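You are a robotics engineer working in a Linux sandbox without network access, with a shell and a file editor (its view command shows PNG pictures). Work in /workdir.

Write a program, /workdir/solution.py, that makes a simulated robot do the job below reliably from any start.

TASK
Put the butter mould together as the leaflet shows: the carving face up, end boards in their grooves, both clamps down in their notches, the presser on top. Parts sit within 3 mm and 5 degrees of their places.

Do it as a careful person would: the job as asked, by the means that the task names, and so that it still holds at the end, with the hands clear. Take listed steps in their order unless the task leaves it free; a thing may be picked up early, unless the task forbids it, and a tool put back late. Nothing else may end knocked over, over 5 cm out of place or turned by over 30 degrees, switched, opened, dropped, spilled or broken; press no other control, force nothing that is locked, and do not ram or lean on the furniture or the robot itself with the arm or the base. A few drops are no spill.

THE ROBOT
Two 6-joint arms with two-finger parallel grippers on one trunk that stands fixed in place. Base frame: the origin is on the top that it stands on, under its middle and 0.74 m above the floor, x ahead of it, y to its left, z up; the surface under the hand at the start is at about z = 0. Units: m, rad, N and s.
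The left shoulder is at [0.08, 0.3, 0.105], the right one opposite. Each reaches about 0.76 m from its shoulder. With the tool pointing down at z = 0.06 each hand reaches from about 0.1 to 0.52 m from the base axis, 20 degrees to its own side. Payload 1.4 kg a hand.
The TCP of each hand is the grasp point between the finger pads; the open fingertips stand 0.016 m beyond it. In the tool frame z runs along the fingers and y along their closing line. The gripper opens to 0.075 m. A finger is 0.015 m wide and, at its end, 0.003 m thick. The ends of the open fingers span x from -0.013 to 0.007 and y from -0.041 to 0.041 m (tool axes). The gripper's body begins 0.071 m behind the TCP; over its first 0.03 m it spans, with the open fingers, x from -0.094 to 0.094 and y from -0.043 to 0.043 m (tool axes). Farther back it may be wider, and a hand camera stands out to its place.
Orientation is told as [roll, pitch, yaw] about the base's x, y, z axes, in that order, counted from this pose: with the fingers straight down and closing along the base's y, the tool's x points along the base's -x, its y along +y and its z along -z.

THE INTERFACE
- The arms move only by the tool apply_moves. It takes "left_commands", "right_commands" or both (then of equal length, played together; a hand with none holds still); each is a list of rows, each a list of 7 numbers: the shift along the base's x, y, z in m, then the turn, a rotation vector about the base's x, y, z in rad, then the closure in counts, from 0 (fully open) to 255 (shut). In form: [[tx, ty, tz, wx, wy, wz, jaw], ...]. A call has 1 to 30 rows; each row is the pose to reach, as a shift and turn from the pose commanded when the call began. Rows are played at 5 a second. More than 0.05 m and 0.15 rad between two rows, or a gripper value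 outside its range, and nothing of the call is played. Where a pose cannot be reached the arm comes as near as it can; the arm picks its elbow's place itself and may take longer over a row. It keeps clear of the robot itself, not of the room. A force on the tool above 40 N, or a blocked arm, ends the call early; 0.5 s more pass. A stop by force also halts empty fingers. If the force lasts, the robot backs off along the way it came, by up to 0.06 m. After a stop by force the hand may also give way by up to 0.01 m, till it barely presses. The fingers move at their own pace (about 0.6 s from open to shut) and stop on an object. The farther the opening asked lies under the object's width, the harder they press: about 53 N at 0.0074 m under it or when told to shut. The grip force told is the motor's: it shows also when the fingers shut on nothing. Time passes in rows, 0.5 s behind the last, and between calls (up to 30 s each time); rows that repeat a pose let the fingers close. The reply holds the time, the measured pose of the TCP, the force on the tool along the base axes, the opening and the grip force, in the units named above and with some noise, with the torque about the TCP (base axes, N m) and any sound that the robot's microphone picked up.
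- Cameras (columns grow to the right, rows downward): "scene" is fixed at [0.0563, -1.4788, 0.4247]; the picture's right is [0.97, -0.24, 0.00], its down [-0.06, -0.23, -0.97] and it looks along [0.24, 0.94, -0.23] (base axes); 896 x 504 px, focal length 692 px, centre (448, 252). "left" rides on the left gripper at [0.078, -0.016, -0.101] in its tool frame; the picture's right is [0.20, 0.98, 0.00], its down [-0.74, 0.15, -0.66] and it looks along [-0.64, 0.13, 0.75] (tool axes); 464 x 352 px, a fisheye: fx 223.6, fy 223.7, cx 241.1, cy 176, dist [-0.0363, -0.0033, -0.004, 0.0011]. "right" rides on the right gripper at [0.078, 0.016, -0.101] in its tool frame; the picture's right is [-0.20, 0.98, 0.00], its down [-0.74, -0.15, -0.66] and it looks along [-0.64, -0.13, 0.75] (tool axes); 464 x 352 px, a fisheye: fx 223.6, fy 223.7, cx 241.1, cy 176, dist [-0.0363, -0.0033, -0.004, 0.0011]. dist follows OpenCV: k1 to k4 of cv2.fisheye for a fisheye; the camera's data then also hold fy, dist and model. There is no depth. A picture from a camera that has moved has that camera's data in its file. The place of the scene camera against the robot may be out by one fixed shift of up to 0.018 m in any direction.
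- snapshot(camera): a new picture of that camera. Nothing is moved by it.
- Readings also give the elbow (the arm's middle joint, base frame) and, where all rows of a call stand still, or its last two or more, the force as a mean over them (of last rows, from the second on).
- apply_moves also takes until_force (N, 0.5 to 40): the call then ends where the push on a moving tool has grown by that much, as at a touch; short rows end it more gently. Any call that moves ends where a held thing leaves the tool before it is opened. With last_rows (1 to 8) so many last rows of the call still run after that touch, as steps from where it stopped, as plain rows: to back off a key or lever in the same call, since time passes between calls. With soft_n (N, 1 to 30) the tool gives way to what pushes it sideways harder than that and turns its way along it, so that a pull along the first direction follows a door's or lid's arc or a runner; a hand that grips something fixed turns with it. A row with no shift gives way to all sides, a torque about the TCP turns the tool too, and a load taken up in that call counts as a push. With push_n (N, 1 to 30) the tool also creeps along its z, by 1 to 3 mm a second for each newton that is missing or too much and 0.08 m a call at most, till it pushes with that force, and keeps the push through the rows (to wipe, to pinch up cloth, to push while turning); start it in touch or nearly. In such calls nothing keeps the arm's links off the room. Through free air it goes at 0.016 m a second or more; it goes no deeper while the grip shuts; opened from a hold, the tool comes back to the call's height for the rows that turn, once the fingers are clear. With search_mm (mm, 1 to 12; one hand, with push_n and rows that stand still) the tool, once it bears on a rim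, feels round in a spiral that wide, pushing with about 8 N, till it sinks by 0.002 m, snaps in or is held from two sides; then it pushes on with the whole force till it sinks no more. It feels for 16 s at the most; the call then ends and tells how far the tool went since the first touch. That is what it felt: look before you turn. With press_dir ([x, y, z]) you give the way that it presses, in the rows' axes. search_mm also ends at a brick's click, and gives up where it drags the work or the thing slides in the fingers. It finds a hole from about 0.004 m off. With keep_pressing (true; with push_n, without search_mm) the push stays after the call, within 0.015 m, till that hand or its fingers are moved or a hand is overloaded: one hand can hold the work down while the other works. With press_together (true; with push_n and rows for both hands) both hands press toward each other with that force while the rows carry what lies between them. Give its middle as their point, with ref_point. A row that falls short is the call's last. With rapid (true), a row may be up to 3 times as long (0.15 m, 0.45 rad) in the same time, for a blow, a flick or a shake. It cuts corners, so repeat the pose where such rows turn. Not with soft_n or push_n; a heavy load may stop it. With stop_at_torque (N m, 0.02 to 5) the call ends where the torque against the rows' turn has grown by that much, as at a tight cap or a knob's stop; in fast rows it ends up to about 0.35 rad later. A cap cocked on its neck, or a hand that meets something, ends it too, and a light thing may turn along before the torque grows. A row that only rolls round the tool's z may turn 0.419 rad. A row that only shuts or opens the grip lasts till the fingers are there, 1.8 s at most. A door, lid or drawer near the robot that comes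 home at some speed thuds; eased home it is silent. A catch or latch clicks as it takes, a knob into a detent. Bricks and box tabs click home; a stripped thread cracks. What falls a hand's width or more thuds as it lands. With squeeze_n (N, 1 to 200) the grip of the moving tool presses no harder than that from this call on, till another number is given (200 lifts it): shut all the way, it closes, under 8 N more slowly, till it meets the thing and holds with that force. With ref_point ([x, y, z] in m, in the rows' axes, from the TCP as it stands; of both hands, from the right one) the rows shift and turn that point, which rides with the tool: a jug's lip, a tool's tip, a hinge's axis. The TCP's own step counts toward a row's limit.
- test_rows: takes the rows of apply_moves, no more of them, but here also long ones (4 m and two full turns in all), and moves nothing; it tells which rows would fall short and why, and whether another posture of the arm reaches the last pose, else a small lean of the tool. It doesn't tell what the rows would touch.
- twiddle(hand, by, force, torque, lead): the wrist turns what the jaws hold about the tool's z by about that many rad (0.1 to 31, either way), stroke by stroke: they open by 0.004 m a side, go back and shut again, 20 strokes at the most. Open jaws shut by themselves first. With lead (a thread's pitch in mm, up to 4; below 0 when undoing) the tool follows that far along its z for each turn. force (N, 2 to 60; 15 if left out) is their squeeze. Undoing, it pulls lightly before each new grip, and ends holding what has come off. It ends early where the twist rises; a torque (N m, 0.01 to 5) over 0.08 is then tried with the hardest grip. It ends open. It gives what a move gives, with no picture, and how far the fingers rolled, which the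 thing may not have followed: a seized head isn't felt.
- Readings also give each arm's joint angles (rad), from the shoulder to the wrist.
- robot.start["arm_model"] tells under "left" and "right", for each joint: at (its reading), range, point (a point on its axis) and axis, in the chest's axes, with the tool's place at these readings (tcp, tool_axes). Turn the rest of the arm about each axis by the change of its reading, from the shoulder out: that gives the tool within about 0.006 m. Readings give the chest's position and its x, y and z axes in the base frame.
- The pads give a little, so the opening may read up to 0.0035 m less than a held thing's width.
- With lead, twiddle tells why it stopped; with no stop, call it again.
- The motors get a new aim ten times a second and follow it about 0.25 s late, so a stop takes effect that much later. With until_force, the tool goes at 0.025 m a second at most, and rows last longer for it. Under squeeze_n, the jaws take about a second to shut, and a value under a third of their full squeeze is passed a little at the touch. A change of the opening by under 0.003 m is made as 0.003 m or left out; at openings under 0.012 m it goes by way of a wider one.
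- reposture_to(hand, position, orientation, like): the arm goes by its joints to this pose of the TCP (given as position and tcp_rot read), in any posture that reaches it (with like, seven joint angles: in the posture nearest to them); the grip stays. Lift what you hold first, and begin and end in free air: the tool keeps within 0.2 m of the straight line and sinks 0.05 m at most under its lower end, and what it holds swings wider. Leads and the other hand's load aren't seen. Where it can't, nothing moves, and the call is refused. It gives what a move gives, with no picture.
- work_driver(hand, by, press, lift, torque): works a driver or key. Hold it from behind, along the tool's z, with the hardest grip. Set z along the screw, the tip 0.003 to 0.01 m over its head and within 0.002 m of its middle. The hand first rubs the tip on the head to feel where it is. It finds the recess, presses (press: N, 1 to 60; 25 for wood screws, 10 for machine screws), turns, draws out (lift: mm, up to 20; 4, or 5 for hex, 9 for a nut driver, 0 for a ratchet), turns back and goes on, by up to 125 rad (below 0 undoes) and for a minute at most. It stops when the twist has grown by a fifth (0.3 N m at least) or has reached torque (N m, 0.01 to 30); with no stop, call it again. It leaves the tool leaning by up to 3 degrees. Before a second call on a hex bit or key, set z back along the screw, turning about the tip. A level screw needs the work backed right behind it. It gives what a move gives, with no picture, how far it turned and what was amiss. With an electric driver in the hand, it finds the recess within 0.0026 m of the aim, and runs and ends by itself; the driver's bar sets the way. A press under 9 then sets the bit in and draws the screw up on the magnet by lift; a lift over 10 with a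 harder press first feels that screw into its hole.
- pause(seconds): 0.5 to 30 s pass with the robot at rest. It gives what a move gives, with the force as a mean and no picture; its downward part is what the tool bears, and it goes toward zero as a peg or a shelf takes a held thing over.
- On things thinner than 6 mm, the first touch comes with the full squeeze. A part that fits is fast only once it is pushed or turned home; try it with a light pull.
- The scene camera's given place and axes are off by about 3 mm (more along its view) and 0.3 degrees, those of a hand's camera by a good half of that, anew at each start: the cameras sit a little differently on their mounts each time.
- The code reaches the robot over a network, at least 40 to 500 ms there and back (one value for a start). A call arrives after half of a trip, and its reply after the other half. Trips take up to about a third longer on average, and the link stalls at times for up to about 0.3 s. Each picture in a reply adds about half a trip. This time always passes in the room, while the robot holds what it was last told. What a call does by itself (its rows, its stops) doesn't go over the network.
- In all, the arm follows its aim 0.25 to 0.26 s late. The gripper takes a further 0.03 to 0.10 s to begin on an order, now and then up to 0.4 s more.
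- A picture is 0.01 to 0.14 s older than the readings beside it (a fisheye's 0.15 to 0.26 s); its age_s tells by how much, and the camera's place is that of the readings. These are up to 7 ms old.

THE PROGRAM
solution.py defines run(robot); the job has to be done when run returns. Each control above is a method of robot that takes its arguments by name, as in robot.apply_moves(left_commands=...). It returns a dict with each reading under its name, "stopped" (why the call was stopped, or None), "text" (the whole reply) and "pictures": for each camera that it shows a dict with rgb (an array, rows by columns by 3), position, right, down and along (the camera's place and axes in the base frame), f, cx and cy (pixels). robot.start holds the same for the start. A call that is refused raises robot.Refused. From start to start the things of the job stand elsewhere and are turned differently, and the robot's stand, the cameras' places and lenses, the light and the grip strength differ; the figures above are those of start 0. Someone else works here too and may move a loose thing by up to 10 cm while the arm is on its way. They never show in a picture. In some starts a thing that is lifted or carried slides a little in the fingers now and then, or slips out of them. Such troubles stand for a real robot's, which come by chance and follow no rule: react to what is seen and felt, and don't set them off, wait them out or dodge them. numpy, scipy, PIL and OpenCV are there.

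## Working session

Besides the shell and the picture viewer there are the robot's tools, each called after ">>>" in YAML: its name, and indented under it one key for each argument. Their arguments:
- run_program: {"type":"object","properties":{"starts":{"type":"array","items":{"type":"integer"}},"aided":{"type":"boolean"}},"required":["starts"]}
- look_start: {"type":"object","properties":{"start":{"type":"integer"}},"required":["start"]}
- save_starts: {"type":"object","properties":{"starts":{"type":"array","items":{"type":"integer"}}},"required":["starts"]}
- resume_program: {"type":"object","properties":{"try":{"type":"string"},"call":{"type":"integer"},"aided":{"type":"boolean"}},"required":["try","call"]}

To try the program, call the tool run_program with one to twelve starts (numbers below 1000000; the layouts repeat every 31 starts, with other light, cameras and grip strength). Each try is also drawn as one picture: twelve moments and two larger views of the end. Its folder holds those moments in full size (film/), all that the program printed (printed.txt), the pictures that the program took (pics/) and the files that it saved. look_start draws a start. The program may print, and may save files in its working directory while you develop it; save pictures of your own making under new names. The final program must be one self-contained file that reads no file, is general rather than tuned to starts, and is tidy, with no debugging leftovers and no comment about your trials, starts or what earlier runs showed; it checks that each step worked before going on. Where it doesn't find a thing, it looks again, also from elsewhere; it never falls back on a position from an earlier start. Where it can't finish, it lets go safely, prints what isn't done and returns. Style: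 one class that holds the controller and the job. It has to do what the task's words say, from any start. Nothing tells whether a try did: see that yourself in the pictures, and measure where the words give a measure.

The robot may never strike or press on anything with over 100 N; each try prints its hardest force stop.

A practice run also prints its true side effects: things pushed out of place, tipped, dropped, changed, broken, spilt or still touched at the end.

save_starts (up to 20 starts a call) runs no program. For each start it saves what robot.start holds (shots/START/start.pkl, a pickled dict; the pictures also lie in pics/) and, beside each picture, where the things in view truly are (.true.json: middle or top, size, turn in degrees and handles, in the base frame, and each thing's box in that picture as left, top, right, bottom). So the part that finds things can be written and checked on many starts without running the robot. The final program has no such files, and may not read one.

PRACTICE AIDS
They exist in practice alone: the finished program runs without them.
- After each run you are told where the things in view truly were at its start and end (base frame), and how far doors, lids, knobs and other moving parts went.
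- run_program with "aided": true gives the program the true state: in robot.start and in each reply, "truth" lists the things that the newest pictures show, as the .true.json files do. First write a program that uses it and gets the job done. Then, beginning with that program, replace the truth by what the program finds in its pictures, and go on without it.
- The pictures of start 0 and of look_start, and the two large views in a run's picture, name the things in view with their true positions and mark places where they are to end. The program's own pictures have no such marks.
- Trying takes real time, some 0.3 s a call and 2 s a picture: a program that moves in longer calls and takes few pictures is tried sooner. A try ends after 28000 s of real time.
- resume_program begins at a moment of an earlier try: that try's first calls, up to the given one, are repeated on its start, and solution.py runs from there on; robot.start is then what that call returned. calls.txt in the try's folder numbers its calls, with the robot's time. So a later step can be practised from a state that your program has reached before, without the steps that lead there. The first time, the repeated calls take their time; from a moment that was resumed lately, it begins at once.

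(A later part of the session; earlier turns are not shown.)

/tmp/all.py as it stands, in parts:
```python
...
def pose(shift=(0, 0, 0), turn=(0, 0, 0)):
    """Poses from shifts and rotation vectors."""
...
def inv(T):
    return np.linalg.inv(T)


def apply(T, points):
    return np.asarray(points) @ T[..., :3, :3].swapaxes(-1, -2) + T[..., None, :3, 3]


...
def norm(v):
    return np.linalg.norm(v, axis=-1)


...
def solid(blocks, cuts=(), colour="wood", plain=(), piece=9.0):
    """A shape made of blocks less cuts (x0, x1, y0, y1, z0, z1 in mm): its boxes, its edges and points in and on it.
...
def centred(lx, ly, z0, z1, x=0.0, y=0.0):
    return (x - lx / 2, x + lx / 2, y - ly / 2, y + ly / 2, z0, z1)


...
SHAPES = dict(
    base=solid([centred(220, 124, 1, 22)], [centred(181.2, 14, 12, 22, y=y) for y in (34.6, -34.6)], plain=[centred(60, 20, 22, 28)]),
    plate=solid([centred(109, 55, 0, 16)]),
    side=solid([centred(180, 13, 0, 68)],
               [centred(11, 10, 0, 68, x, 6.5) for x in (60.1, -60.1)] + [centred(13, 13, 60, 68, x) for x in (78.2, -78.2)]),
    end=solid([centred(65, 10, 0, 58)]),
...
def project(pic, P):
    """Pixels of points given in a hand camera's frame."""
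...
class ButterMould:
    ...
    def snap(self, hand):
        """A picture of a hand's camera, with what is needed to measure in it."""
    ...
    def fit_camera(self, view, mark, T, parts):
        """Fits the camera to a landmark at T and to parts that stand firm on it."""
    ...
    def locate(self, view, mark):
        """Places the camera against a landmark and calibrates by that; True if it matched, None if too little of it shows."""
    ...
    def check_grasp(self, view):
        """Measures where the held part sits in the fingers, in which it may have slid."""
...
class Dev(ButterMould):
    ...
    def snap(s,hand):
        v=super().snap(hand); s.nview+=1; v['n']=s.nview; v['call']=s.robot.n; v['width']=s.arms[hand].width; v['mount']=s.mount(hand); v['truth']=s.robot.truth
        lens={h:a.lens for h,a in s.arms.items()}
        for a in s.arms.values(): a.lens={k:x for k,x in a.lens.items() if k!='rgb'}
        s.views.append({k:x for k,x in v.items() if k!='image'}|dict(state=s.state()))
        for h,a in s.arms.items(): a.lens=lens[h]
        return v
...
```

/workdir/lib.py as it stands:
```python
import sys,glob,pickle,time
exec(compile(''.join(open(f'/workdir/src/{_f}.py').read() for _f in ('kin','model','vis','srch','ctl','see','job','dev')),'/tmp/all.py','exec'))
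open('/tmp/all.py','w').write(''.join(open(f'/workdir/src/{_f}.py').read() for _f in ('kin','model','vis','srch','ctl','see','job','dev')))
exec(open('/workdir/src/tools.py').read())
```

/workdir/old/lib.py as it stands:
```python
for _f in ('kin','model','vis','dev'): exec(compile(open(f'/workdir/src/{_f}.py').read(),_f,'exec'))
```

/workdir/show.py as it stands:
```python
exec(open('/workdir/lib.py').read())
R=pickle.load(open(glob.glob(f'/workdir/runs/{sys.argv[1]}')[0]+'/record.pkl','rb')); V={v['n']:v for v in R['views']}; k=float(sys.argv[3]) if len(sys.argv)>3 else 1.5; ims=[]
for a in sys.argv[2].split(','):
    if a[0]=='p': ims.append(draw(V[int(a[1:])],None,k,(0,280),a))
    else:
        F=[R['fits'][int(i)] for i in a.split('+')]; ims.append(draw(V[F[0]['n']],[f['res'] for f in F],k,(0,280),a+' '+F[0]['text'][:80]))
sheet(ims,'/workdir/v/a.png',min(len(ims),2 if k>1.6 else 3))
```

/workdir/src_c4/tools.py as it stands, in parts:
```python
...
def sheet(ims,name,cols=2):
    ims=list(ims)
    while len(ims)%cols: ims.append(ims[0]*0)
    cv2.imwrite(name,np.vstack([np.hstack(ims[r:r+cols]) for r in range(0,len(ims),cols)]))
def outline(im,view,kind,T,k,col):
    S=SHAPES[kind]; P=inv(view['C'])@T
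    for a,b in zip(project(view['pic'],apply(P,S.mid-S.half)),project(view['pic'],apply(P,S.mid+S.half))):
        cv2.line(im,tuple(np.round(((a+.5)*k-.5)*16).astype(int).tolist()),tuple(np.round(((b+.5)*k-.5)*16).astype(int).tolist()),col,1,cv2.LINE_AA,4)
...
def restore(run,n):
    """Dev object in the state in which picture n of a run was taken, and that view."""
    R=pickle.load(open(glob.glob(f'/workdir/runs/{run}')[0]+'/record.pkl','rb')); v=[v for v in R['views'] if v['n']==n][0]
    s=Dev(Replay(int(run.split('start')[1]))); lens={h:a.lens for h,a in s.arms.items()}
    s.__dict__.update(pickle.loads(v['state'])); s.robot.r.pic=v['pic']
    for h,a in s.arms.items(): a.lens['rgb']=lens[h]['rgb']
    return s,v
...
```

View /workdir/v/a.png

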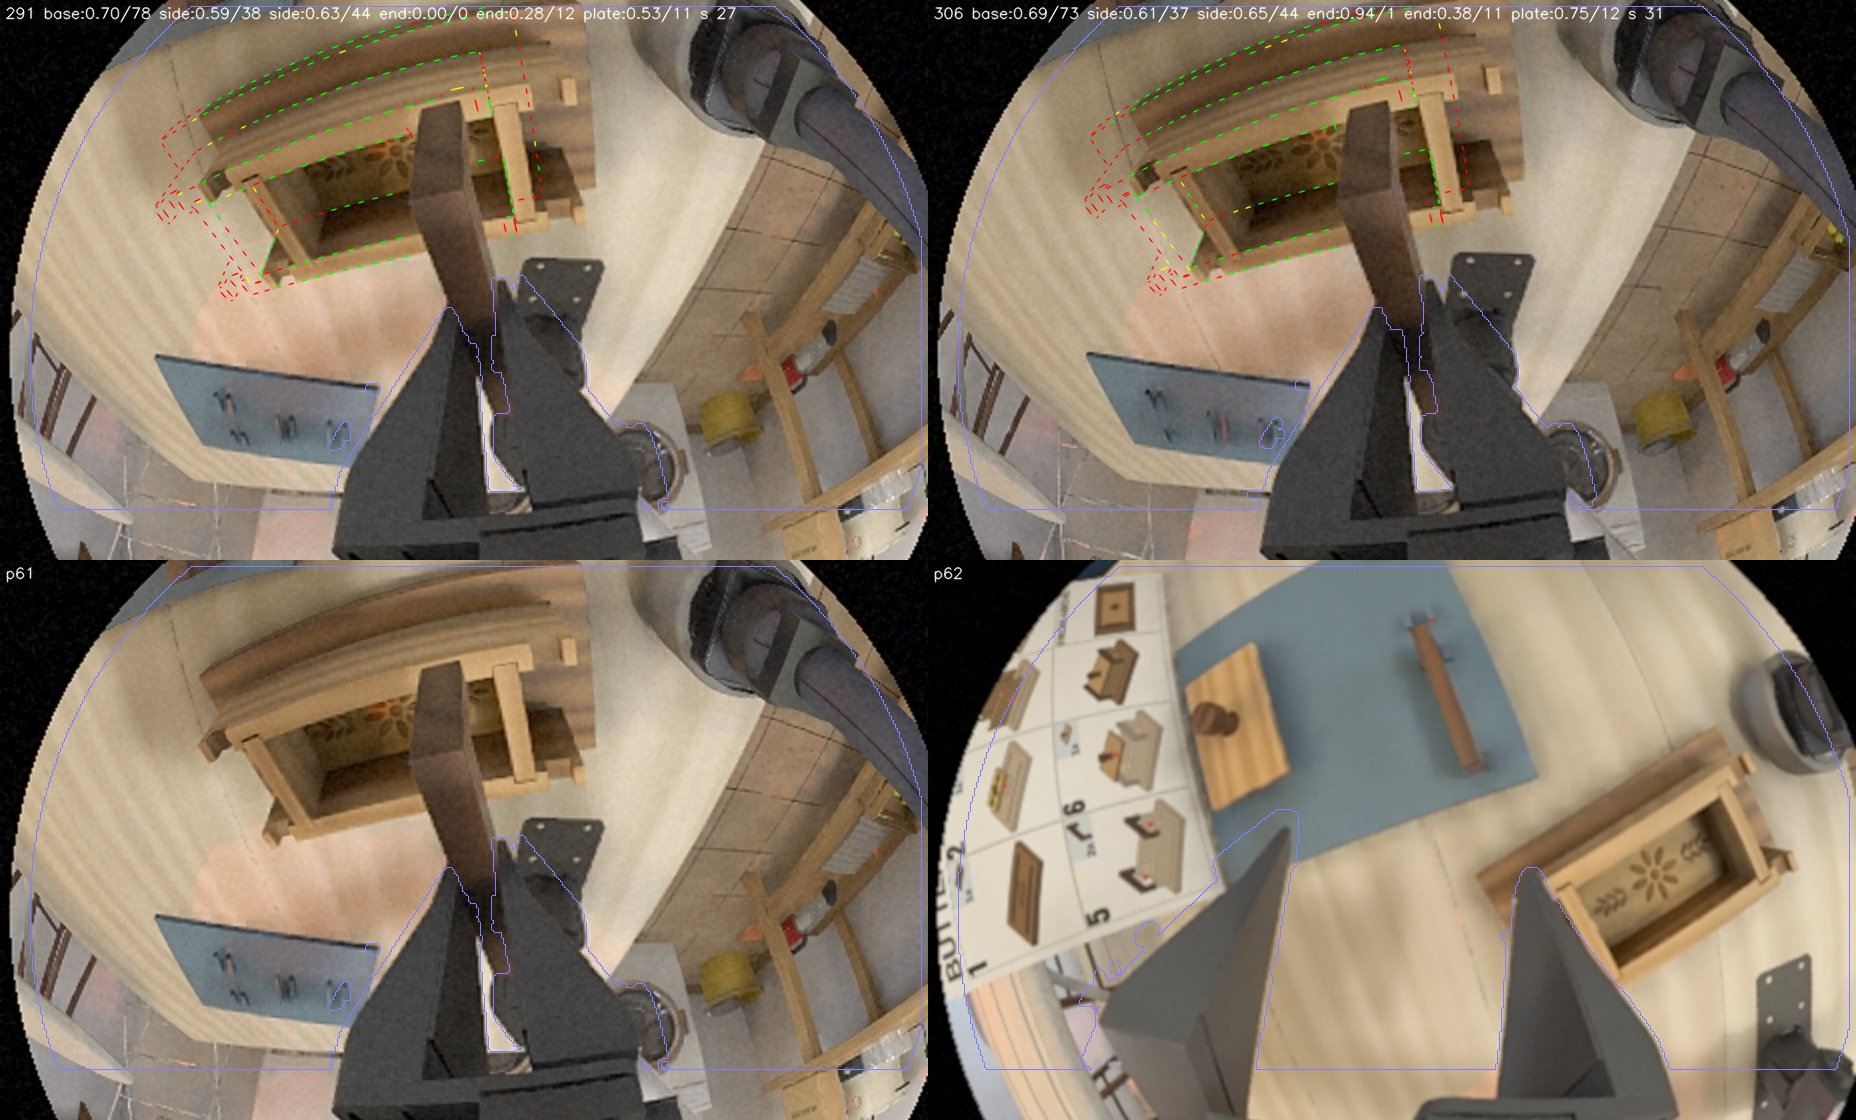

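```bash
cd /workdir && grep -vE "^  fit .*(plate|side|end|clamp):[0-9./]+ s |^   truth (plate|side|end|clamp|china|stone)|carving|^  [a-z]+\? " runs/016_start82/log.txt | cut -c1-190 | head -75; tail -3 runs/016_start82/log.txt
```

```text
   truth base [351. 195.  14.] yaw -14.0 tilt 0
   truth presser [ 458. -135.   38.] yaw -90.0 tilt 0
   truth small blue t-shirt [ 325. -395.   35.] yaw None tilt None
   truth rack [398. 492.   9.] yaw -104.0 tilt 0
   truth tray [ 380. -135.    8.] yaw -90.0 tilt 0
   truth butter mould leaflet [ 627. -210.  133.] yaw -90.0 tilt 0
no rack [0. 0. 0. 0. 0. 0.] @ 8
no tray [0. 0. 0. 0. 0. 0.] @ 8
FOUND base [351.57 198.59   0.     0.     0.   167.07] @ 8
no rack [0. 0. 0. 0. 0. 0.] @ 12
no tray [0. 0. 0. 0. 0. 0.] @ 12
no rack [0. 0. 0. 0. 0. 0.] @ 14
FOUND tray [ 380.21 -134.15    0.     -0.     -0.    -90.25] @ 14
FOUND presser [ 464.12 -134.77   11.98    6.24   -7.1   -89.94] @ 14
FOUND plate [ 356.1  -133.93    8.61    0.79   -1.02  -90.53] @ 14
FOUND rack [ 412.66  489.4     0.     -0.     -0.   -104.29] @ 17
== base left cost 0.51 to [ 0.19  0.08  0.   -0.   -0.   -2.88] @ 17
  fit 123 pic 5 call 20 left base:0.99/126 s 84.2 d [-1.46 -2.45 -2.44 -0.32  0.27  0.14]
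   truth cruet ring handle [ 195.  142. -307.] yaw -90.0 tilt 0
   truth cruet gallery plate [ 338.   57. -347.] yaw -90.0 tilt 0
  fit 124 pic 6 call 22 left base:0.98/140 s 87.9 d [ 0.36 -1.13 -1.64  0.02 -0.08  0.09]
  at grip @ 24 [-0.04 -1.33 -0.43  0.13  0.01 -0.08] w 0.066 F [0.1, -0.3, 0.3] bias [-0.   0.2 -0.1 -0.   0.1  0.1]
  gripped @ 25 [-0.15 -0.79 -0.2   0.05  0.07 -0.14] w 0.0549 F [-2.3, 1.2, -0.5] bias [-0.   0.2 -0.1 -0.   0.1  0.1]
   truth base [184.  85.  14.] yaw 14.0 tilt 0
   truth mustard pot lid [ 172.   82. -356.] yaw -90.0 tilt 0
   truth cruet spacer sleeve [ 185.  -33. -356.] yaw -90.0 tilt 0
   truth cruet gallery board [ 280.   57. -368.] yaw -90.0 tilt 0
  fit 125 pic 7 call 29 left base:0.98/137 s 89.8 d [-2.07 -2.36 -0.91 -0.17  0.94 -0.54]
== plate right cost 0.10 grip [0.   0.   0.02 0.   0.   3.14] 0.069 @ 29
   truth cruet pot board [ 280. -229. -367.] yaw -90.0 tilt 0
  at grip @ 37 [-0.06 -0.82 -1.92  0.34 -0.03  0.18] w 0.069 F [2.0, 1.6, 1.9] bias [ 0.  -0.   0.1 -0.2  0.   0.1]
  gripped @ 38 [-0.85 -0.62 -2.03  0.48 -0.04  0.09] w 0.0542 F [3.0, 2.7, 2.3] bias [ 0.  -0.   0.1 -0.2  0.   0.1]
  fit 134 pic 10 call 41 right base:0.81/52 s 26.0 d [-10.51 -15.21  -9.22  -0.49  -0.94  -0.05]
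  fit 137 pic 11 call 43 right base:0.95/76 s 47.5 d [ 1.25  2.25  1.47 -0.3   0.19  0.08]
  slid [-0.52  0.43 -1.96 -0.01 -1.61 -0.18] @ 48
  fit 140 pic 12 call 48 right base:0.79/91 s 38.7 d [-0.52 -1.1   0.33 -0.02 -0.18 -0.06]
  hover @ 48 [ 0.63  1.17  5.16  0.76 -1.97 -0.12] w 0.0542 F [2.1, 3.8, -0.5] bias [-0.1 -0.4 -0.3  0.5  0.2  0. ]
  fit 143 pic 13 call 52 right base:0.84/89 s 44.0 d [ 0.08  0.17 -0.2   0.08  0.13 -0.15]
  hover @ 52 [-1.37 -0.76 14.55 -0.44 -0.05  0.36] w 0.0542 F [2.5, 5.9, 1.0] bias [ 0.  -0.4 -0.2  0.3  0.1  0.1]
  fit 146 pic 14 call 56 right base:0.84/89 s 43.4 d [-0.34 -0.27 -0.25 -0.01 -0.13  0.14]
  hover @ 56 [ 1.07  0.73 13.5   0.03  0.35 -0.29] w 0.0542 F [-0.8, -0.7, -1.6] bias [ 0.1 -0.3 -0.2  0.2  0.1  0.1]
  sunk to -0.001 @ 57 [-0.93 -1.13  5.9  -0.84  0.72 -0.11] w 0.0542 F [1.3, 1.4, 2.6] bias [ 0.1 -0.3 -0.2  0.2  0.1  0.1]
  slid [ 0.08 -0.06 -4.62  0.02 -0.65 -0.03] @ 61
  fit 149 pic 15 call 61 right base:0.81/99 s 45.9 d [ 0.25 -0.09 -0.09 -0.09  0.04  0.01]
  hover @ 61 [ 0.01  1.12  5.77  0.14 -0.45  0.01] w 0.0542 F [1.7, 3.2, 1.8] bias [-0.   0.2 -0.6  0.5 -0.  -0.2]
  fit 152 pic 16 call 65 right base:0.81/92 s 42.1 d [0.44 1.2  1.23 0.01 0.06 0.  ]
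  hover @ 65 [-0.26  0.15 12.29  0.06 -0.14  0.04] w 0.0542 F [-0.6, -2.7, -1.8] bias [-0.  -0.2 -0.4  0.1  0.1 -0. ]
  sunk to -0.001 @ 66 [-3.42 -3.13  5.91 -0.87  0.48  0.09] w 0.0542 F [2.8, 3.0, 2.5] bias [-0.  -0.2 -0.4  0.1  0.1 -0. ]
  fit 155 pic 17 call 70 right base:0.80/93 s 42.2 d [ 0.46  1.48  1.21  0.01 -0.03 -0.09]
  hover @ 70 [ 0.68 -0.38 10.7   0.15 -0.43  0.15] w 0.0542 F [-2.0, -2.0, -0.5] bias [ 0.  -0.4  0.  -0.1  0.1 -0. ]
  sunk to -0.001 @ 71 [-1.68 -3.99  6.27 -1.22  0.98 -0.1 ] w 0.0542 F [2.7, 6.1, 3.4] bias [ 0.  -0.4  0.  -0.1  0.1 -0. ]
  slid [-0.    0.   -2.74 -0.06 -0.81 -0.05] @ 75
  fit 158 pic 18 call 75 right base:0.86/99 s 49.1 d [ 1.62  5.02  5.45  0.1   0.08 -0.11]
  hover @ 75 [-11.59  -0.65   5.83  -0.2   -0.32   0.1 ] w 0.0542 F [2.4, 6.1, 0.0] bias [-0.  -0.4 -0.1  0.2  0.2  0.1]
  fit 161 pic 19 call 79 right base:0.83/88 s 43.5 d [ 0.01 -0.49 -0.66  0.   -0.06  0.04]
  hover @ 79 [-2.06 -0.17 13.58 -0.16 -0.04  0.11] w 0.0542 F [0.8, 1.9, 0.2] bias [ 0.  -0.3 -0.2  0.3  0.2  0.1]
  sunk to -0.001 @ 80 [-2.   -0.28  3.85 -0.22 -0.01 -0.03] w 0.0542 F [2.8, 1.7, 1.7] bias [ 0.  -0.3 -0.2  0.3  0.2  0.1]
  sunk to -0.004 @ 81 [-3.37 -0.96  3.03 -0.62  0.71 -0.25] w 0.0542 F [2.5, 2.5, 2.2] bias [ 0.  -0.3 -0.2  0.3  0.2  0.1]
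  slid [ 1.06  0.1   0.8   0.01 -4.97 -0.08] @ 82
  fit 164 pic 20 call 82 right base:0.85/100 s 49.4 d [ 0.14  3.51  3.09 -0.09 -0.11  0.11]
  pressed @ 82 [-7.06  0.23  4.3  -0.63 -4.01 -0.47] w 0.0542 F [2.5, 2.5, 2.2] bias [ 0.  -0.3 -0.2  0.3  0.2  0.1]
  sunk to -0.004 @ 83 [-1.93 -1.47  5.66 -1.03  0.59 -0.14] w 0.0542 F [-1.0, -4.0, 0.9] bias [ 0.  -0.3 -0.2  0.3  0.2  0.1]
  fit 167 pic 21 call 84 right base:0.97/89 s 48.9 d [ 4.56 13.28 15.89 -0.1   0.05  0.02]
  pressed @ 84 [-23.23  -1.96   5.83  -0.9    0.11  -0.02] w 0.0542 F [-1.0, -4.0, 0.9] bias [ 0.  -0.3 -0.2  0.3  0.2  0.1]
  sunk to -0.006 @ 85 [-1.33 -0.24  2.83 -0.6   0.65  0.09] w 0.0542 F [1.3, 1.6, 3.8] bias [ 0.  -0.3 -0.2  0.3  0.2  0.1]
  slid [ 1.13 -0.05  0.5   0.13 -3.75  0.08] @ 86
  fit 170 pic 22 call 86 right base:0.93/101 s 60.2 d [ 0.32  1.07  1.16  0.24 -0.04 -0.05]
  pressed @ 86 [-1.43 -0.24  2.97 -0.6  -2.76  0.11] w 0.0542 F [1.3, 1.6, 3.8] bias [ 0.  -0.3 -0.2  0.3  0.2  0.1]
  sunk to -0.008 @ 87 [-0.93 -0.75  0.83 -0.84  0.53  0.03] w 0.0542 F [1.7, 3.8, 3.7] bias [ 0.  -0.3 -0.2  0.3  0.2  0.1]
  fit 173 pic 23 call 88 right base:0.94/102 s 62.8 d [-0.36 -0.3   0.19  0.11  0.01 -0.14]
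  pressed @ 88 [-0.76 -0.4   0.16 -0.7   0.3   0.03] w 0.0542 F [1.7, 3.8, 3.7] bias [ 0.  -0.3 -0.2  0.3  0.2  0.1]
  fit 174 pic 24 call 91 right base:0.99/117 s 78.1 d [ 0.4  -0.63 -0.79  0.02  0.01 -0.03]
seated plate True [-0.7  -0.34 -0.12  0.1   0.18 -0.02] @ 91
== side left cost 0.03 grip [-0.    0.    0.05  0.   -0.09  0.  ] 0.036 @ 91
  at grip @ 99 [ 1.45  0.62  2.46 -0.05  0.19 -0.26] w 0.036 F [0.6, 0.3, 0.1] bias [-0.   0.  -0.1 -0.1 -0.  -0.1]
calls 311 pics 81 t 835.9 cpu 118
left foot [ 1.54  8.04  0.4   0.06 -0.67  0.07] off [ 0.35  0.12 -0.6  -4.32  0.29 -0.05] sag [ 0.83  3.04 -2.22 -6.1 ] mount [-0.75  0.76  0.47  0.13  0.03  0.07]
right foot [-1.54 -8.04  0.51 -0.28 -1.39  0.08] off [ 0.39  0.63  0.69  1.11  1.37 -0.32] sag [ 0.02  0.15  3.89 -1.21] mount [ 0.15  0.16 -0.31 -0.17 -0.   -0.02]
```

```bash
cd /workdir && python3 show.py 016_start82 134,137,140,167,p10,p12 1.35; grep -E "base:|TROUBLE|FOUND|^==|rack:|tray:" runs/016_start82/log.txt | cut -c1-170 | sed -n 20,62p;  grep -E "tray:" runs/016_start82/log.txt | head -3
```

```text
  fit 155 pic 17 call 70 right base:0.80/93 s 42.2 d [ 0.46  1.48  1.21  0.01 -0.03 -0.09]
  fit 158 pic 18 call 75 right base:0.86/99 s 49.1 d [ 1.62  5.02  5.45  0.1   0.08 -0.11]
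  fit 161 pic 19 call 79 right base:0.83/88 s 43.5 d [ 0.01 -0.49 -0.66  0.   -0.06  0.04]
  fit 164 pic 20 call 82 right base:0.85/100 s 49.4 d [ 0.14  3.51  3.09 -0.09 -0.11  0.11]
  fit 167 pic 21 call 84 right base:0.97/89 s 48.9 d [ 4.56 13.28 15.89 -0.1   0.05  0.02]
  fit 170 pic 22 call 86 right base:0.93/101 s 60.2 d [ 0.32  1.07  1.16  0.24 -0.04 -0.05]
  fit 173 pic 23 call 88 right base:0.94/102 s 62.8 d [-0.36 -0.3   0.19  0.11  0.01 -0.14]
  fit 174 pic 24 call 91 right base:0.99/117 s 78.1 d [ 0.4  -0.63 -0.79  0.02  0.01 -0.03]
== side left cost 0.03 grip [-0.    0.    0.05  0.   -0.09  0.  ] 0.036 @ 91
  fit 177 pic 25 call 94 left rack:1.00/27 side:0.95/53 side:0.96/66 end:1.00/18 end:0.96/28 s 143.2 d [-1.02 -0.68 -0.79 -0.21 -0.17 -0.4 ]
  fit 180 pic 26 call 96 left rack:1.00/23 side:0.90/55 side:0.96/66 end:0.97/15 end:0.96/31 s 137.7 d [ 0.03 -0.56 -0.36  0.02  0.01  0.04]
  fit 185 pic 27 call 105 left base:0.69/87 plate:0.35/5 s 27.6 d [-0.34 -0.65 -1.03 -0.05  0.04  0.11]
TROUBLE the base is not where it was @ 105
  fit 186 pic 28 call 109 left tray:0.69/16 clamp:0.59/1 clamp:0.61/11 s 5.6 d [-20.18  -1.67   4.66   0.39   0.2    0.84]
FOUND base [ 204.85   93.07    0.     -0.     -0.   -164.62] @ 109
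  fit 195 pic 29 call 113 left base:0.93/89 plate:0.88/17 s 61.6 d [-2.28  0.77 -0.27 -0.29  0.4  -0.35]
  fit 198 pic 30 call 115 left base:0.98/82 plate:0.95/14 s 69.3 d [-0.13  1.    0.74  0.14 -0.11  0.31]
  fit 201 pic 31 call 120 left base:0.98/86 plate:0.96/22 s 75.7 d [-0.79 -0.23 -0.07  0.08  0.19  0.13]
  fit 204 pic 32 call 123 left base:0.99/81 plate:0.93/22 s 71.2 d [-1.01 -0.58 -0.18 -0.02  0.06  0.04]
  fit 205 pic 33 call 126 left base:0.94/97 plate:0.87/18 s 69.9 d [ 0.54 -0.15 -0.45 -0.05  0.    0.1 ]
== side left cost 0.04 grip [-0.    0.    0.05  0.   -0.26  0.  ] 0.036 @ 126
  fit 208 pic 34 call 130 left rack:1.00/30 side:0.98/42 end:1.00/15 end:0.96/29 s 93.5 d [-0.26 -0.06 -1.25 -0.15  0.04  0.08]
  fit 211 pic 35 call 132 left rack:1.00/26 side:0.98/52 end:1.00/16 end:0.95/31 s 98.9 d [-0.    0.24  0.3  -0.02  0.06 -0.04]
  fit 216 pic 36 call 138 left base:0.86/41 side:0.91/66 plate:0.99/13 s 61.6 d [-0.37 -0.91 -1.47  0.05 -0.13  0.03]
  fit 219 pic 37 call 140 left base:0.97/30 side:0.95/82 plate:0.96/22 s 79.9 d [ 1.28 -0.5   0.95 -0.14  0.12  0.15]
  fit 222 pic 38 call 145 left base:0.95/27 side:0.92/74 plate:0.91/23 s 67.9 d [-0.75 -0.03  0.42 -0.01 -0.13 -0.01]
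  fit 225 pic 39 call 150 left base:0.99/41 side:0.89/75 plate:0.94/21 s 75.5 d [ 0.53  0.07 -0.2  -0.02 -0.13  0.  ]
  fit 228 pic 40 call 153 left base:0.93/34 side:0.90/71 plate:0.89/21 s 63.6 d [-1.21  0.39  0.9   0.05  0.18  0.09]
  fit 229 pic 41 call 156 left base:0.95/44 side:0.89/70 plate:0.93/26 s 75.9 d [ 0.49 -0.23 -0.38  0.01 -0.08 -0.01]
== end left cost 0.05 grip [ 0.01 -0.    0.04  0.55 -0.    3.09] 0.034 @ 156
  fit 232 pic 42 call 158 left rack:1.00/37 end:0.90/24 end:0.91/16 s 63.0 d [-0.13  0.24  0.22  0.04  0.01  0.04]
  fit 235 pic 43 call 160 left rack:1.00/35 end:0.86/30 end:0.91/17 s 63.3 d [-0.72  0.18  0.48  0.03  0.14  0.01]
  fit 240 pic 44 call 168 left base:0.79/78 side:0.92/54 side:0.89/64 plate:0.98/14 s 109.4 d [-1.03 -0.86  0.13 -0.12  0.02  0.16]
  fit 243 pic 45 call 170 left base:0.83/80 side:0.91/56 side:0.91/68 plate:0.98/13 s 116.9 d [-0.17 -0.12 -0.24  0.04 -0.13  0.09]
  fit 246 pic 46 call 175 left base:0.83/81 side:0.92/55 side:0.88/68 plate:1.00/11 s 115.1 d [ 0.26  0.32  0.37  0.05  0.14 -0.17]
  fit 249 pic 47 call 178 left base:0.87/85 side:0.93/55 side:0.81/39 plate:0.00/0 s 93.4 d [ 0.2   0.33 -0.12  0.32 -0.29  0.13]
  fit 252 pic 48 call 180 left base:0.89/85 side:0.95/55 side:0.80/39 plate:0.00/0 s 95.8 d [ 0.41  0.13  0.03 -0.01  0.01 -0.03]
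  fit 255 pic 49 call 182 left base:0.88/85 side:0.93/55 side:0.80/39 plate:0.00/0 s 93.4 d [ 0.34  0.28 -0.12  0.03  0.02  0.  ]
  fit 258 pic 50 call 184 left base:0.88/85 side:0.92/55 side:0.85/39 plate:0.00/0 s 93.8 d [ 0.4  -0.15 -0.07  0.01  0.02 -0.08]
  fit 259 pic 51 call 187 left base:0.85/86 side:0.92/57 side:0.88/68 plate:1.00/13 s 122.2 d [-1.   -0.8  -0.26 -0.29  0.11  0.02]
== end left cost 0.07 grip [ 0.01 -0.    0.04  0.68 -0.    3.07] 0.034 @ 187
  fit 262 pic 52 call 190 left rack:1.00/27 end:0.88/24 s 41.7 d [ 1.67 -0.49  0.21  0.05 -0.01  0.11]
  fit 265 pic 53 call 192 left rack:1.00/27 end:0.87/31 s 45.7 d [-1.11  0.66  0.26 -0.13  0.04 -0.04]
  fit 126 pic 8 call 33 right tray:1.00/24 clamp:0.98/27 clamp:0.98/18 s 58.8 d [-5.59 -1.75 -3.97  0.34  0.52  0.53]
  fit 129 pic 9 call 35 right tray:0.99/10 clamp:0.96/27 clamp:0.93/15 s 37.4 d [ 0.04 -1.01 -0.68  0.08 -0.03  0.03]
  fit 186 pic 28 call 109 left tray:0.69/16 clamp:0.59/1 clamp:0.61/11 s 5.6 d [-20.18  -1.67   4.66   0.39   0.2    0.84]
```

View /workdir/v/a.png

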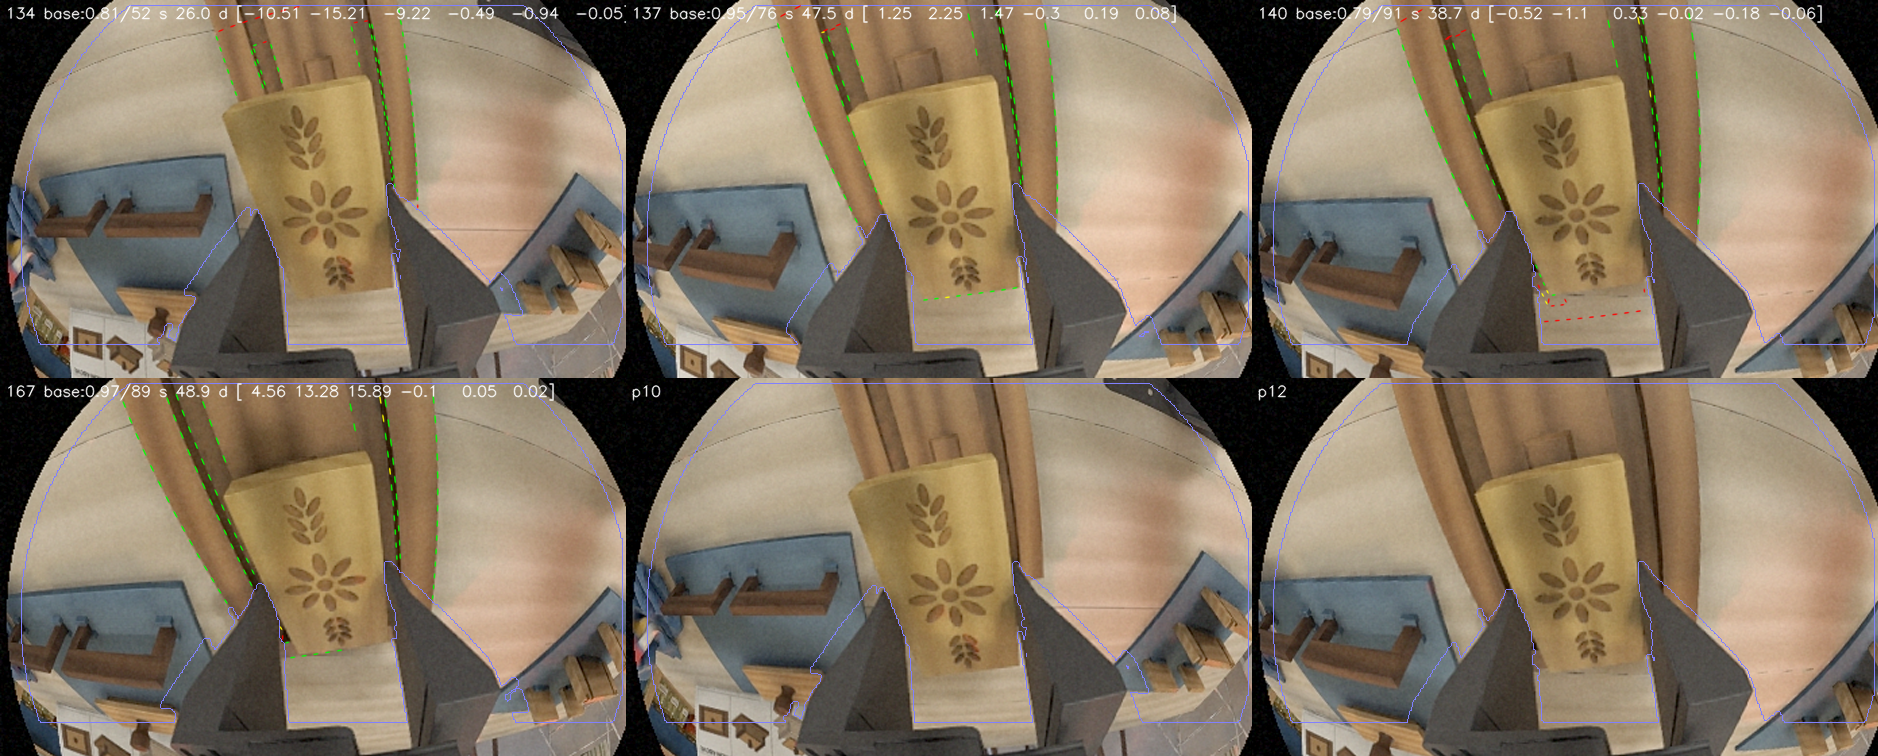

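```bash
cd /workdir && cat > /tmp/r.py <<'E'
exec(open('/workdir/lib.py').read())
SHAPES['ridge']=solid([centred(60,20,22,28)])
ims=[]
for run,n in (('016_start82',6),('016_start82',7),('016_start82',22),('016_start79',7),('016_start80',7),('016_start83',7)):
    s,v=restore(run,n); view=s.snap(v['hand'])
    if s.arms[v['hand']].held is not None: s.check_grasp(view)
    print(s.locate(view,s.base))
    k=5; im=cv2.resize(view['pic']['rgb'][...,::-1],None,fx=k,fy=k,interpolation=cv2.INTER_CUBIC); im=(255*(im/255.)**0.75).astype(np.uint8); im0=im.copy()
    outline(im,view,'ridge',s.base.T,k,(0,255,0))
    c=project(view['pic'],apply(inv(view['C'])@s.base.T,[(0,0,.025)]))[0]*k; x,y=int(np.clip(c[0]-220,0,464*k-440)),int(np.clip(c[1]-260,0,352*k-440))
    ims+=[im0[y:y+440,x:x+440],im[y:y+440,x:x+440]]
sheet(ims,'/workdir/v/a.png',4)
E
python3 /tmp/r.py
```

```text
True
True
True
None
None
None
```

View /workdir/v/a.png

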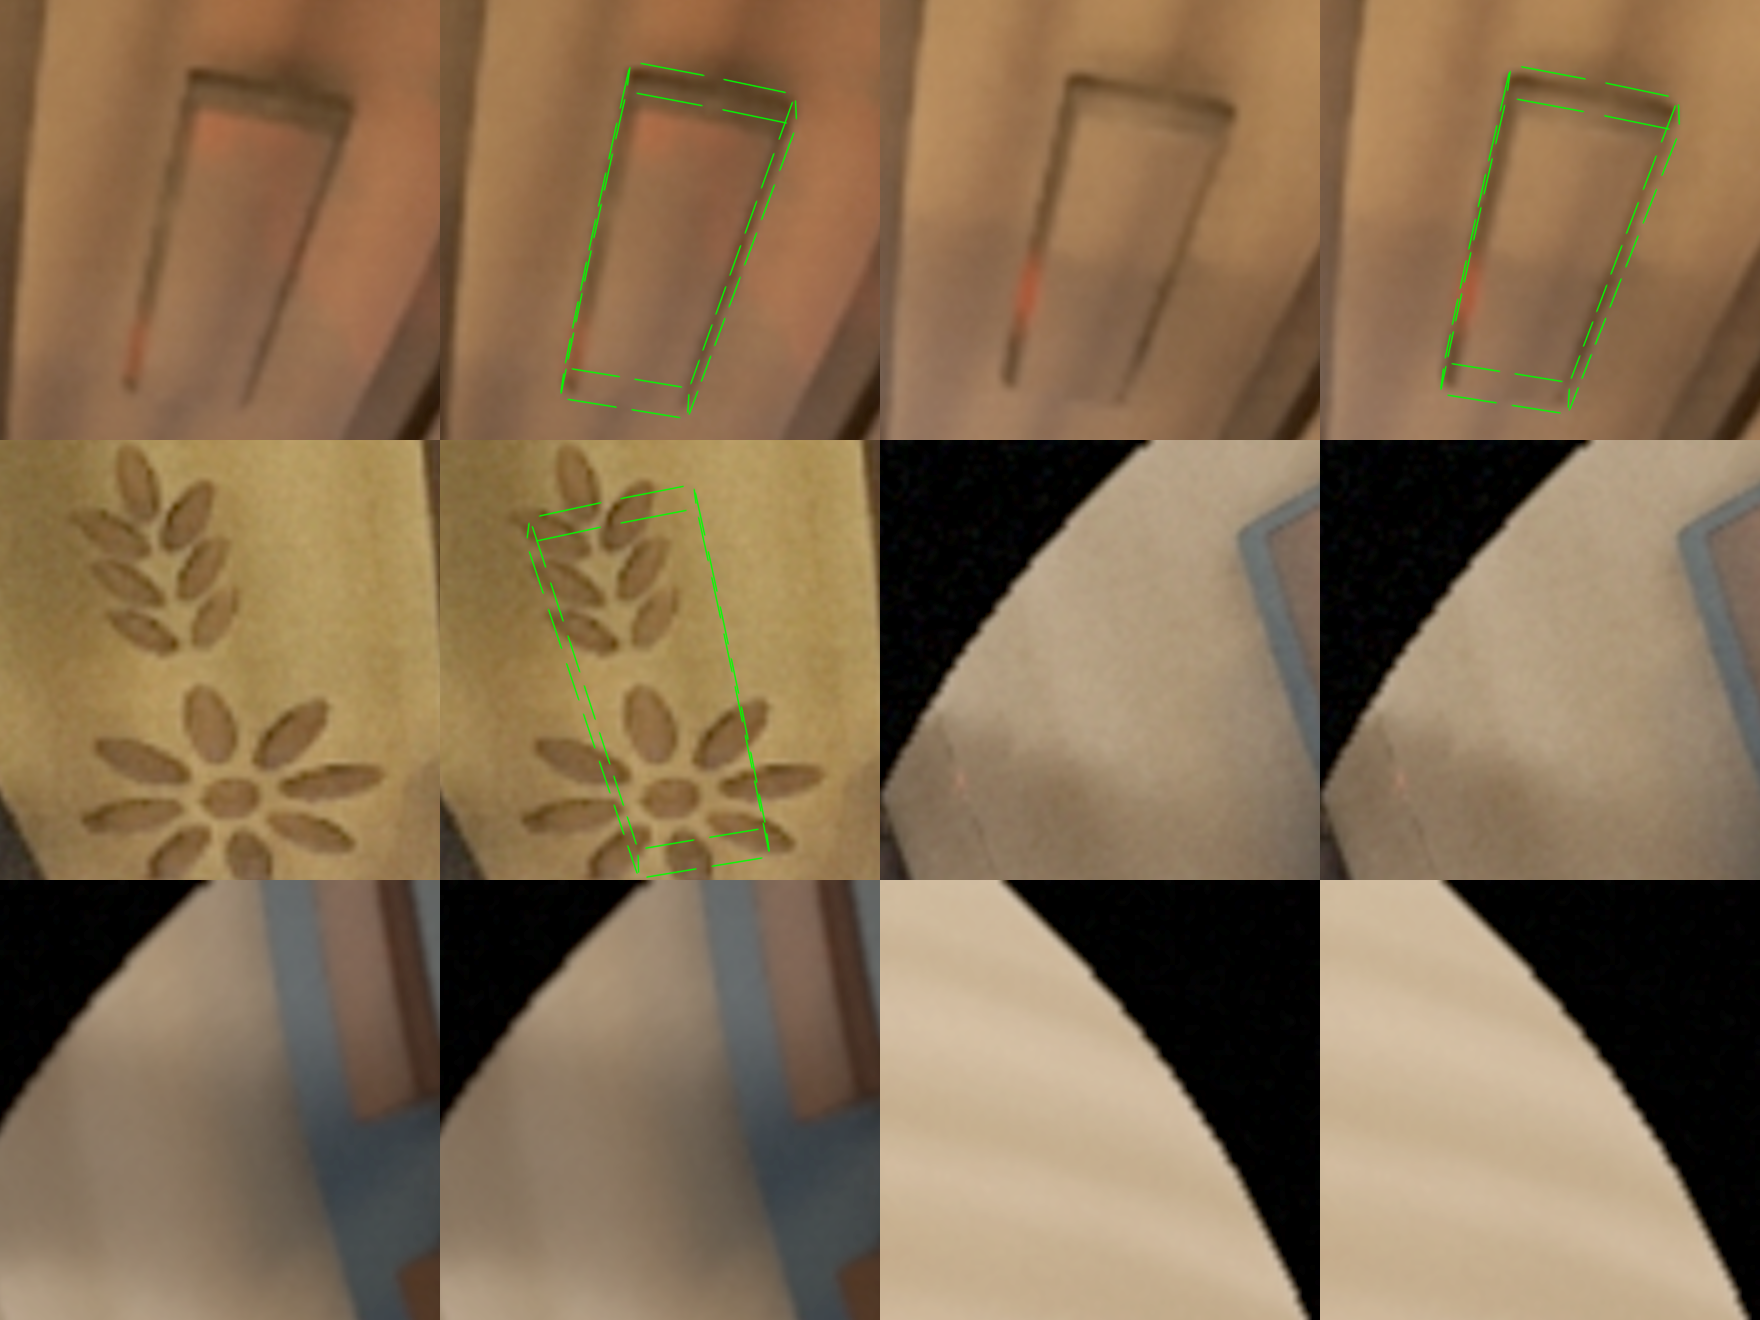

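```bash
cd /workdir && cat > /tmp/r.py <<'E'
exec(open('/workdir/lib.py').read())
cuts=[centred(181.2, 14, 12, 22, y=y) for y in (34.6, -34.6)]
A=SHAPES['base']; Bs=solid([centred(220,124,1,22),centred(60,20,22,28)],cuts); C=solid([centred(220,124,1,22),centred(60,20,22,22.3)],cuts,plain=[centred(58,18,22,28)])
out=[]
for d in sorted(glob.glob('runs/01[456]_*'))[int(sys.argv[1])::2]:
    run=d.split('/')[-1]; R=pickle.load(open(d+'/record.pkl','rb')); k=0
    for v in R['views']:
        st=pickle.loads(v['state']); a=st['arms'][v['hand']]
        if a.held is None or a.held.kind!='plate' or norm((a.held.T-st['base'].T)[:2,3])>0.04: continue
        k+=1
        if k>3: break
        s,_=restore(run,v['n']); view=s.snap(v['hand']); s.check_grasp(view); s.base.touched=True; row=[]
        for S in (A,Bs,C):
            SHAPES['base']=S; xs=[]
            for dx in (0,-.008,.008):
                T=s.base.T@pose((dx,0,0)); r=s.fit_camera(view,s.base,T,[])
                xs.append((inv(T)@r['C'])[0,3]*1000)
                if dx==0: m=r['match'][0]
            row.append((xs,m))
        ref=row[1][0][0]
        print(run,v['n'],' | '.join(f"{np.round(np.array(xs)-ref,1)} {m:.2f}" for xs,m in row),flush=True)
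E
python3 /tmp/r.py 0 > /tmp/m1.txt & python3 /tmp/r.py 1 > /tmp/m2.txt; wait; cat /tmp/m1.txt /tmp/m2.txt
```

```text
014_start62 9 [ 0.   0.8 -0.8] 0.99 | [ 0.   0.8 -0.8] 0.99 | [ 0.   0.8 -0.8] 0.99
014_start62 10 [ 0.   0.1 -0.1] 0.95 | [ 0.   0.1 -0.1] 0.95 | [ 0.   0.1 -0.1] 0.95
014_start62 11 [ 0.   0.1 -0.1] 0.99 | [ 0.   0.1 -0.1] 0.99 | [ 0.   0.1 -0.1] 0.99
014_start64 9 [-0.   0.5 -0.6] 0.99 | [ 0.   0.5 -0.6] 0.99 | [-0.   0.5 -0.6] 0.99
014_start64 10 [ 0.   0.1 -0.1] 0.96 | [ 0.   0.1 -0.1] 0.96 | [ 0.   0.1 -0.1] 0.96
014_start64 11 [ 0.   0.2 -0.1] 0.96 | [ 0.   0.2 -0.1] 0.96 | [ 0.   0.2 -0.1] 0.96
014_start66 22 [ 0.1  0.2 -0. ] 0.96 | [0.  0.2 0. ] 0.96 | [ 0.1  0.2 -0.1] 0.96
014_start66 23 [ 0.  0. -0.] 0.97 | [ 0.  0. -0.] 0.97 | [ 0.  0. -0.] 0.97
014_start66 24 [ 0.   0.1 -0.1] 0.97 | [ 0.   0.1 -0.1] 0.97 | [ 0.   0.1 -0.1] 0.97
014_start68 9 [ 0.   0.1 -0.1] 0.99 | [ 0.   0.1 -0.1] 0.99 | [ 0.   0.1 -0.1] 0.99
014_start68 10 [ 0.   0.1 -0.1] 0.99 | [ 0.   0.1 -0.1] 0.99 | [ 0.   0.1 -0.1] 0.99
014_start68 11 [ 0.   0.1 -0.1] 1.00 | [ 0.   0.1 -0.1] 1.00 | [ 0.   0.1 -0.1] 1.00
014_start71 11 [-0.  21.9 -0. ] 1.00 | [ 0.  0. -0.] 1.00 | [ 0.  0. -0.] 1.00
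014_start71 12 [ 0.   0.1 -0.1] 0.98 | [ 0.   0.1 -0.1] 0.98 | [ 0.   0.1 -0.1] 0.98
014_start71 13 [ 0.   0.1 -0.1] 1.00 | [ 0.   0.1 -0.1] 1.00 | [ 0.   0.1 -0.1] 1.00
015_start73 12 [ 0.  10.1 -0.2] 0.99 | [ 0.  10.1 -0.2] 0.99 | [ 0.  10.1 -0.2] 0.99
015_start73 13 [ 0.   0.1 -0.2] 0.97 | [ 0.   0.1 -0.2] 0.97 | [ 0.   0.1 -0.2] 0.97
015_start73 14 [ 0.   0.2 -0.2] 0.98 | [ 0.   0.2 -0.2] 0.98 | [ 0.   0.2 -0.2] 0.98
015_start75 12 [ 0.   0.3 -0.3] 0.98 | [ 0.   0.3 -0.3] 0.98 | [ 0.   0.3 -0.3] 0.98
015_start75 13 [ 0.   0.1 -0.1] 0.93 | [ 0.   0.1 -0.1] 0.93 | [ 0.   0.1 -0.1] 0.93
015_start75 14 [ 0.   0.1 -0.1] 0.96 | [ 0.   0.1 -0.1] 0.96 | [ 0.   0.1 -0.1] 0.96
015_start77 13 [ 0.   0.4 -0.4] 0.98 | [ 0.   0.4 -0.4] 0.98 | [ 0.   0.4 -0.4] 0.98
015_start77 14 [ 0.   0.2 -0.2] 0.97 | [ 0.   0.2 -0.2] 0.97 | [ 0.   0.2 -0.2] 0.97
015_start77 15 [ 0.   0.2 -0.1] 0.94 | [ 0.   0.2 -0.1] 0.94 | [ 0.   0.2 -0.1] 0.94
016_start76 12 [ 0.   6.9 -9.6] 0.97 | [ 0.   6.9 -9.6] 0.97 | [ 0.   6.9 -9.6] 0.97
016_start76 13 [ 0.   0.4 -0.4] 0.99 | [ 0.   0.4 -0.4] 0.99 | [ 0.   0.4 -0.4] 0.99
016_start76 14 [ 0.   0.3 -0.3] 0.99 | [ 0.   0.3 -0.3] 0.99 | [ 0.   0.3 -0.3] 0.99
016_start80 9 [ 0.   0.4 -0.4] 0.96 | [ 0.   0.4 -0.4] 0.96 | [ 0.   0.4 -0.4] 0.96
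016_start80 10 [ 0.   0.1 -0.2] 0.95 | [ 0.   0.1 -0.2] 0.95 | [ 0.   0.1 -0.2] 0.95
016_start80 11 [ 0.   0.1 -0.1] 0.96 | [ 0.   0.1 -0.1] 0.96 | [ 0.   0.1 -0.1] 0.96
016_start82 10 [  0.    0.  -33.7] 0.86 | [  0.    0.  -34.1] 0.86 | [  0.    0.  -33.6] 0.86
016_start82 11 [ 0.   1.2 -5. ] 0.96 | [ 0.   1.2 -5. ] 0.96 | [ 0.   1.2 -5. ] 0.96
016_start82 12 [ 0.   7.8 -6.5] 0.80 | [ 0.   7.8 -6.5] 0.80 | [ 0.   7.8 -6.5] 0.80
014_start63 9 [ 0.   0.4 -0.3] 0.98 | [ 0.   0.4 -0.3] 0.98 | [ 0.   0.4 -0.3] 0.98
014_start63 10 [ 0.   0.2 -0.2] 0.97 | [ 0.   0.2 -0.2] 0.97 | [ 0.   0.2 -0.2] 0.97
014_start63 11 [ 0.   0.1 -0.2] 0.99 | [ 0.   0.1 -0.2] 0.99 | [ 0.   0.1 -0.2] 0.99
014_start65 11 [ 4.5 12.6 -3.5] 1.00 | [ 0.  16.9 -0.2] 1.00 | [ 4.5 12.5 -3.5] 1.00
014_start65 12 [ 1.1  3.  -0.8] 0.98 | [ 0.   1.5 -0.1] 0.96 | [-0.1  1.2 -0.2] 0.94
014_start65 13 [ 0.   8.9 -3.2] 0.98 | [ 0.   8.9 -3.2] 0.98 | [ 0.   8.9 -3.2] 0.98
014_start67 9 [ 0.   0.3 -0.3] 0.99 | [ 0.   0.3 -0.3] 0.99 | [ 0.   0.3 -0.3] 0.99
014_start67 10 [ 0.   0.1 -0. ] 0.95 | [ 0.   0.1 -0. ] 0.95 | [ 0.   0.1 -0. ] 0.95
014_start67 11 [ 0.   0.1 -0.1] 0.98 | [ 0.   0.1 -0.1] 0.98 | [ 0.   0.1 -0.1] 0.98
014_start70 9 [  0.    0.3 -17.8] 1.00 | [  0.    0.3 -11.8] 1.00 | [  0.    0.3 -11.3] 1.00
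014_start70 10 [ 0.   0.1 -0.1] 0.99 | [ 0.   0.1 -0.1] 0.99 | [ 0.   0.1 -0.1] 0.99
014_start70 11 [ 0.   0.2 -0.1] 0.99 | [ 0.   0.2 -0.1] 0.99 | [ 0.   0.2 -0.1] 0.99
014_start72 13 [ 0.2  1.7 -1.1] 0.99 | [ 0.   0.1 -0.4] 0.97 | [0.3 0.4 0.2] 0.96
014_start72 14 [-0.   4.3 -0. ] 0.93 | [ 0.   8.3 -0. ] 0.92 | [-0.   8.3 -0. ] 0.93
014_start72 15 [ 0.   0.  -9.4] 0.95 | [ 0.   0.  -9.4] 0.95 | [ 0.   0.  -9.4] 0.95
015_start74 14 [ 0.   0.4 -0.4] 0.96 | [ 0.   0.4 -0.4] 0.96 | [ 0.   0.4 -0.4] 0.96
015_start74 15 [ 0.   0.2 -0.2] 0.96 | [ 0.   0.2 -0.2] 0.96 | [ 0.   0.2 -0.2] 0.96
015_start74 16 [ 0.   0.1 -0.1] 0.95 | [ 0.   0.1 -0.1] 0.95 | [ 0.   0.1 -0.1] 0.95
015_start76 13 [ 0.   0.2 -0.2] 0.97 | [ 0.   0.2 -0.2] 0.97 | [ 0.   9.1 -0.2] 0.97
015_start76 14 [ 0.  10.3 -0.1] 0.92 | [ 0.  10.3 -0.1] 0.92 | [ 0.  10.3 -0.1] 0.92
015_start76 15 [ 0.   0.1 -0.1] 0.96 | [ 0.   0.1 -0.1] 0.96 | [ 0.   0.1 -0.1] 0.96
015_start78 9 [-0.1  0.3 -0.4] 0.99 | [ 0.   0.3 -0.4] 0.97 | [ 0.1  0.5 -0.3] 0.99
015_start78 10 [ 0. -0.  0.] 1.00 | [ 0. -0.  0.] 1.00 | [ 0. -0.  0.] 1.00
015_start78 11 [ 0.  0. -0.] 0.96 | [ 0.  0. -0.] 0.96 | [ 0.  0. -0.] 0.96
016_start79 9 [ 0.  -0.  -0.1] 0.99 | [ 0.  -0.1 -0.1] 0.99 | [ 0.  -0.  -0.1] 0.99
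016_start79 10 [ 0.   0.1 -0.1] 0.96 | [ 0.   0.1 -0.1] 0.96 | [ 0.   0.1 -0.1] 0.96
016_start79 11 [ 0.   0.1 -0.1] 0.97 | [ 0.   0.1 -0.1] 0.97 | [ 0.   0.1 -0.1] 0.97
016_start81 6 [ -0.    0.9 -11.4] 0.95 | [ 0.   0.9 -1. ] 0.94 | [-0.3  0.7 -1.2] 0.95
016_start81 7 [ 0.  0. -0.] 0.94 | [ 0.  0. -0.] 0.94 | [ 0.  0. -0.] 0.94
016_start81 8 [ 0.   0.1 -0.1] 0.93 | [ 0.   0.1 -0.1] 0.93 | [ 0.   0.1 -0.1] 0.93
016_start83 9 [-2.3  1.2 -3.3] 0.96 | [ 0.   1.1 -3.3] 0.96 | [ 0.5  1.6 -0.7] 0.97
016_start83 10 [ 0.   0.1 -0.1] 0.99 | [ 0.   0.1 -0.1] 0.99 | [ 0.   0.1 -0.1] 0.99
016_start83 11 [ 0.   0.1 -0.1] 0.95 | [ 0.   0.1 -0.1] 0.95 | [ 0.   0.1 -0.1] 0.95
```

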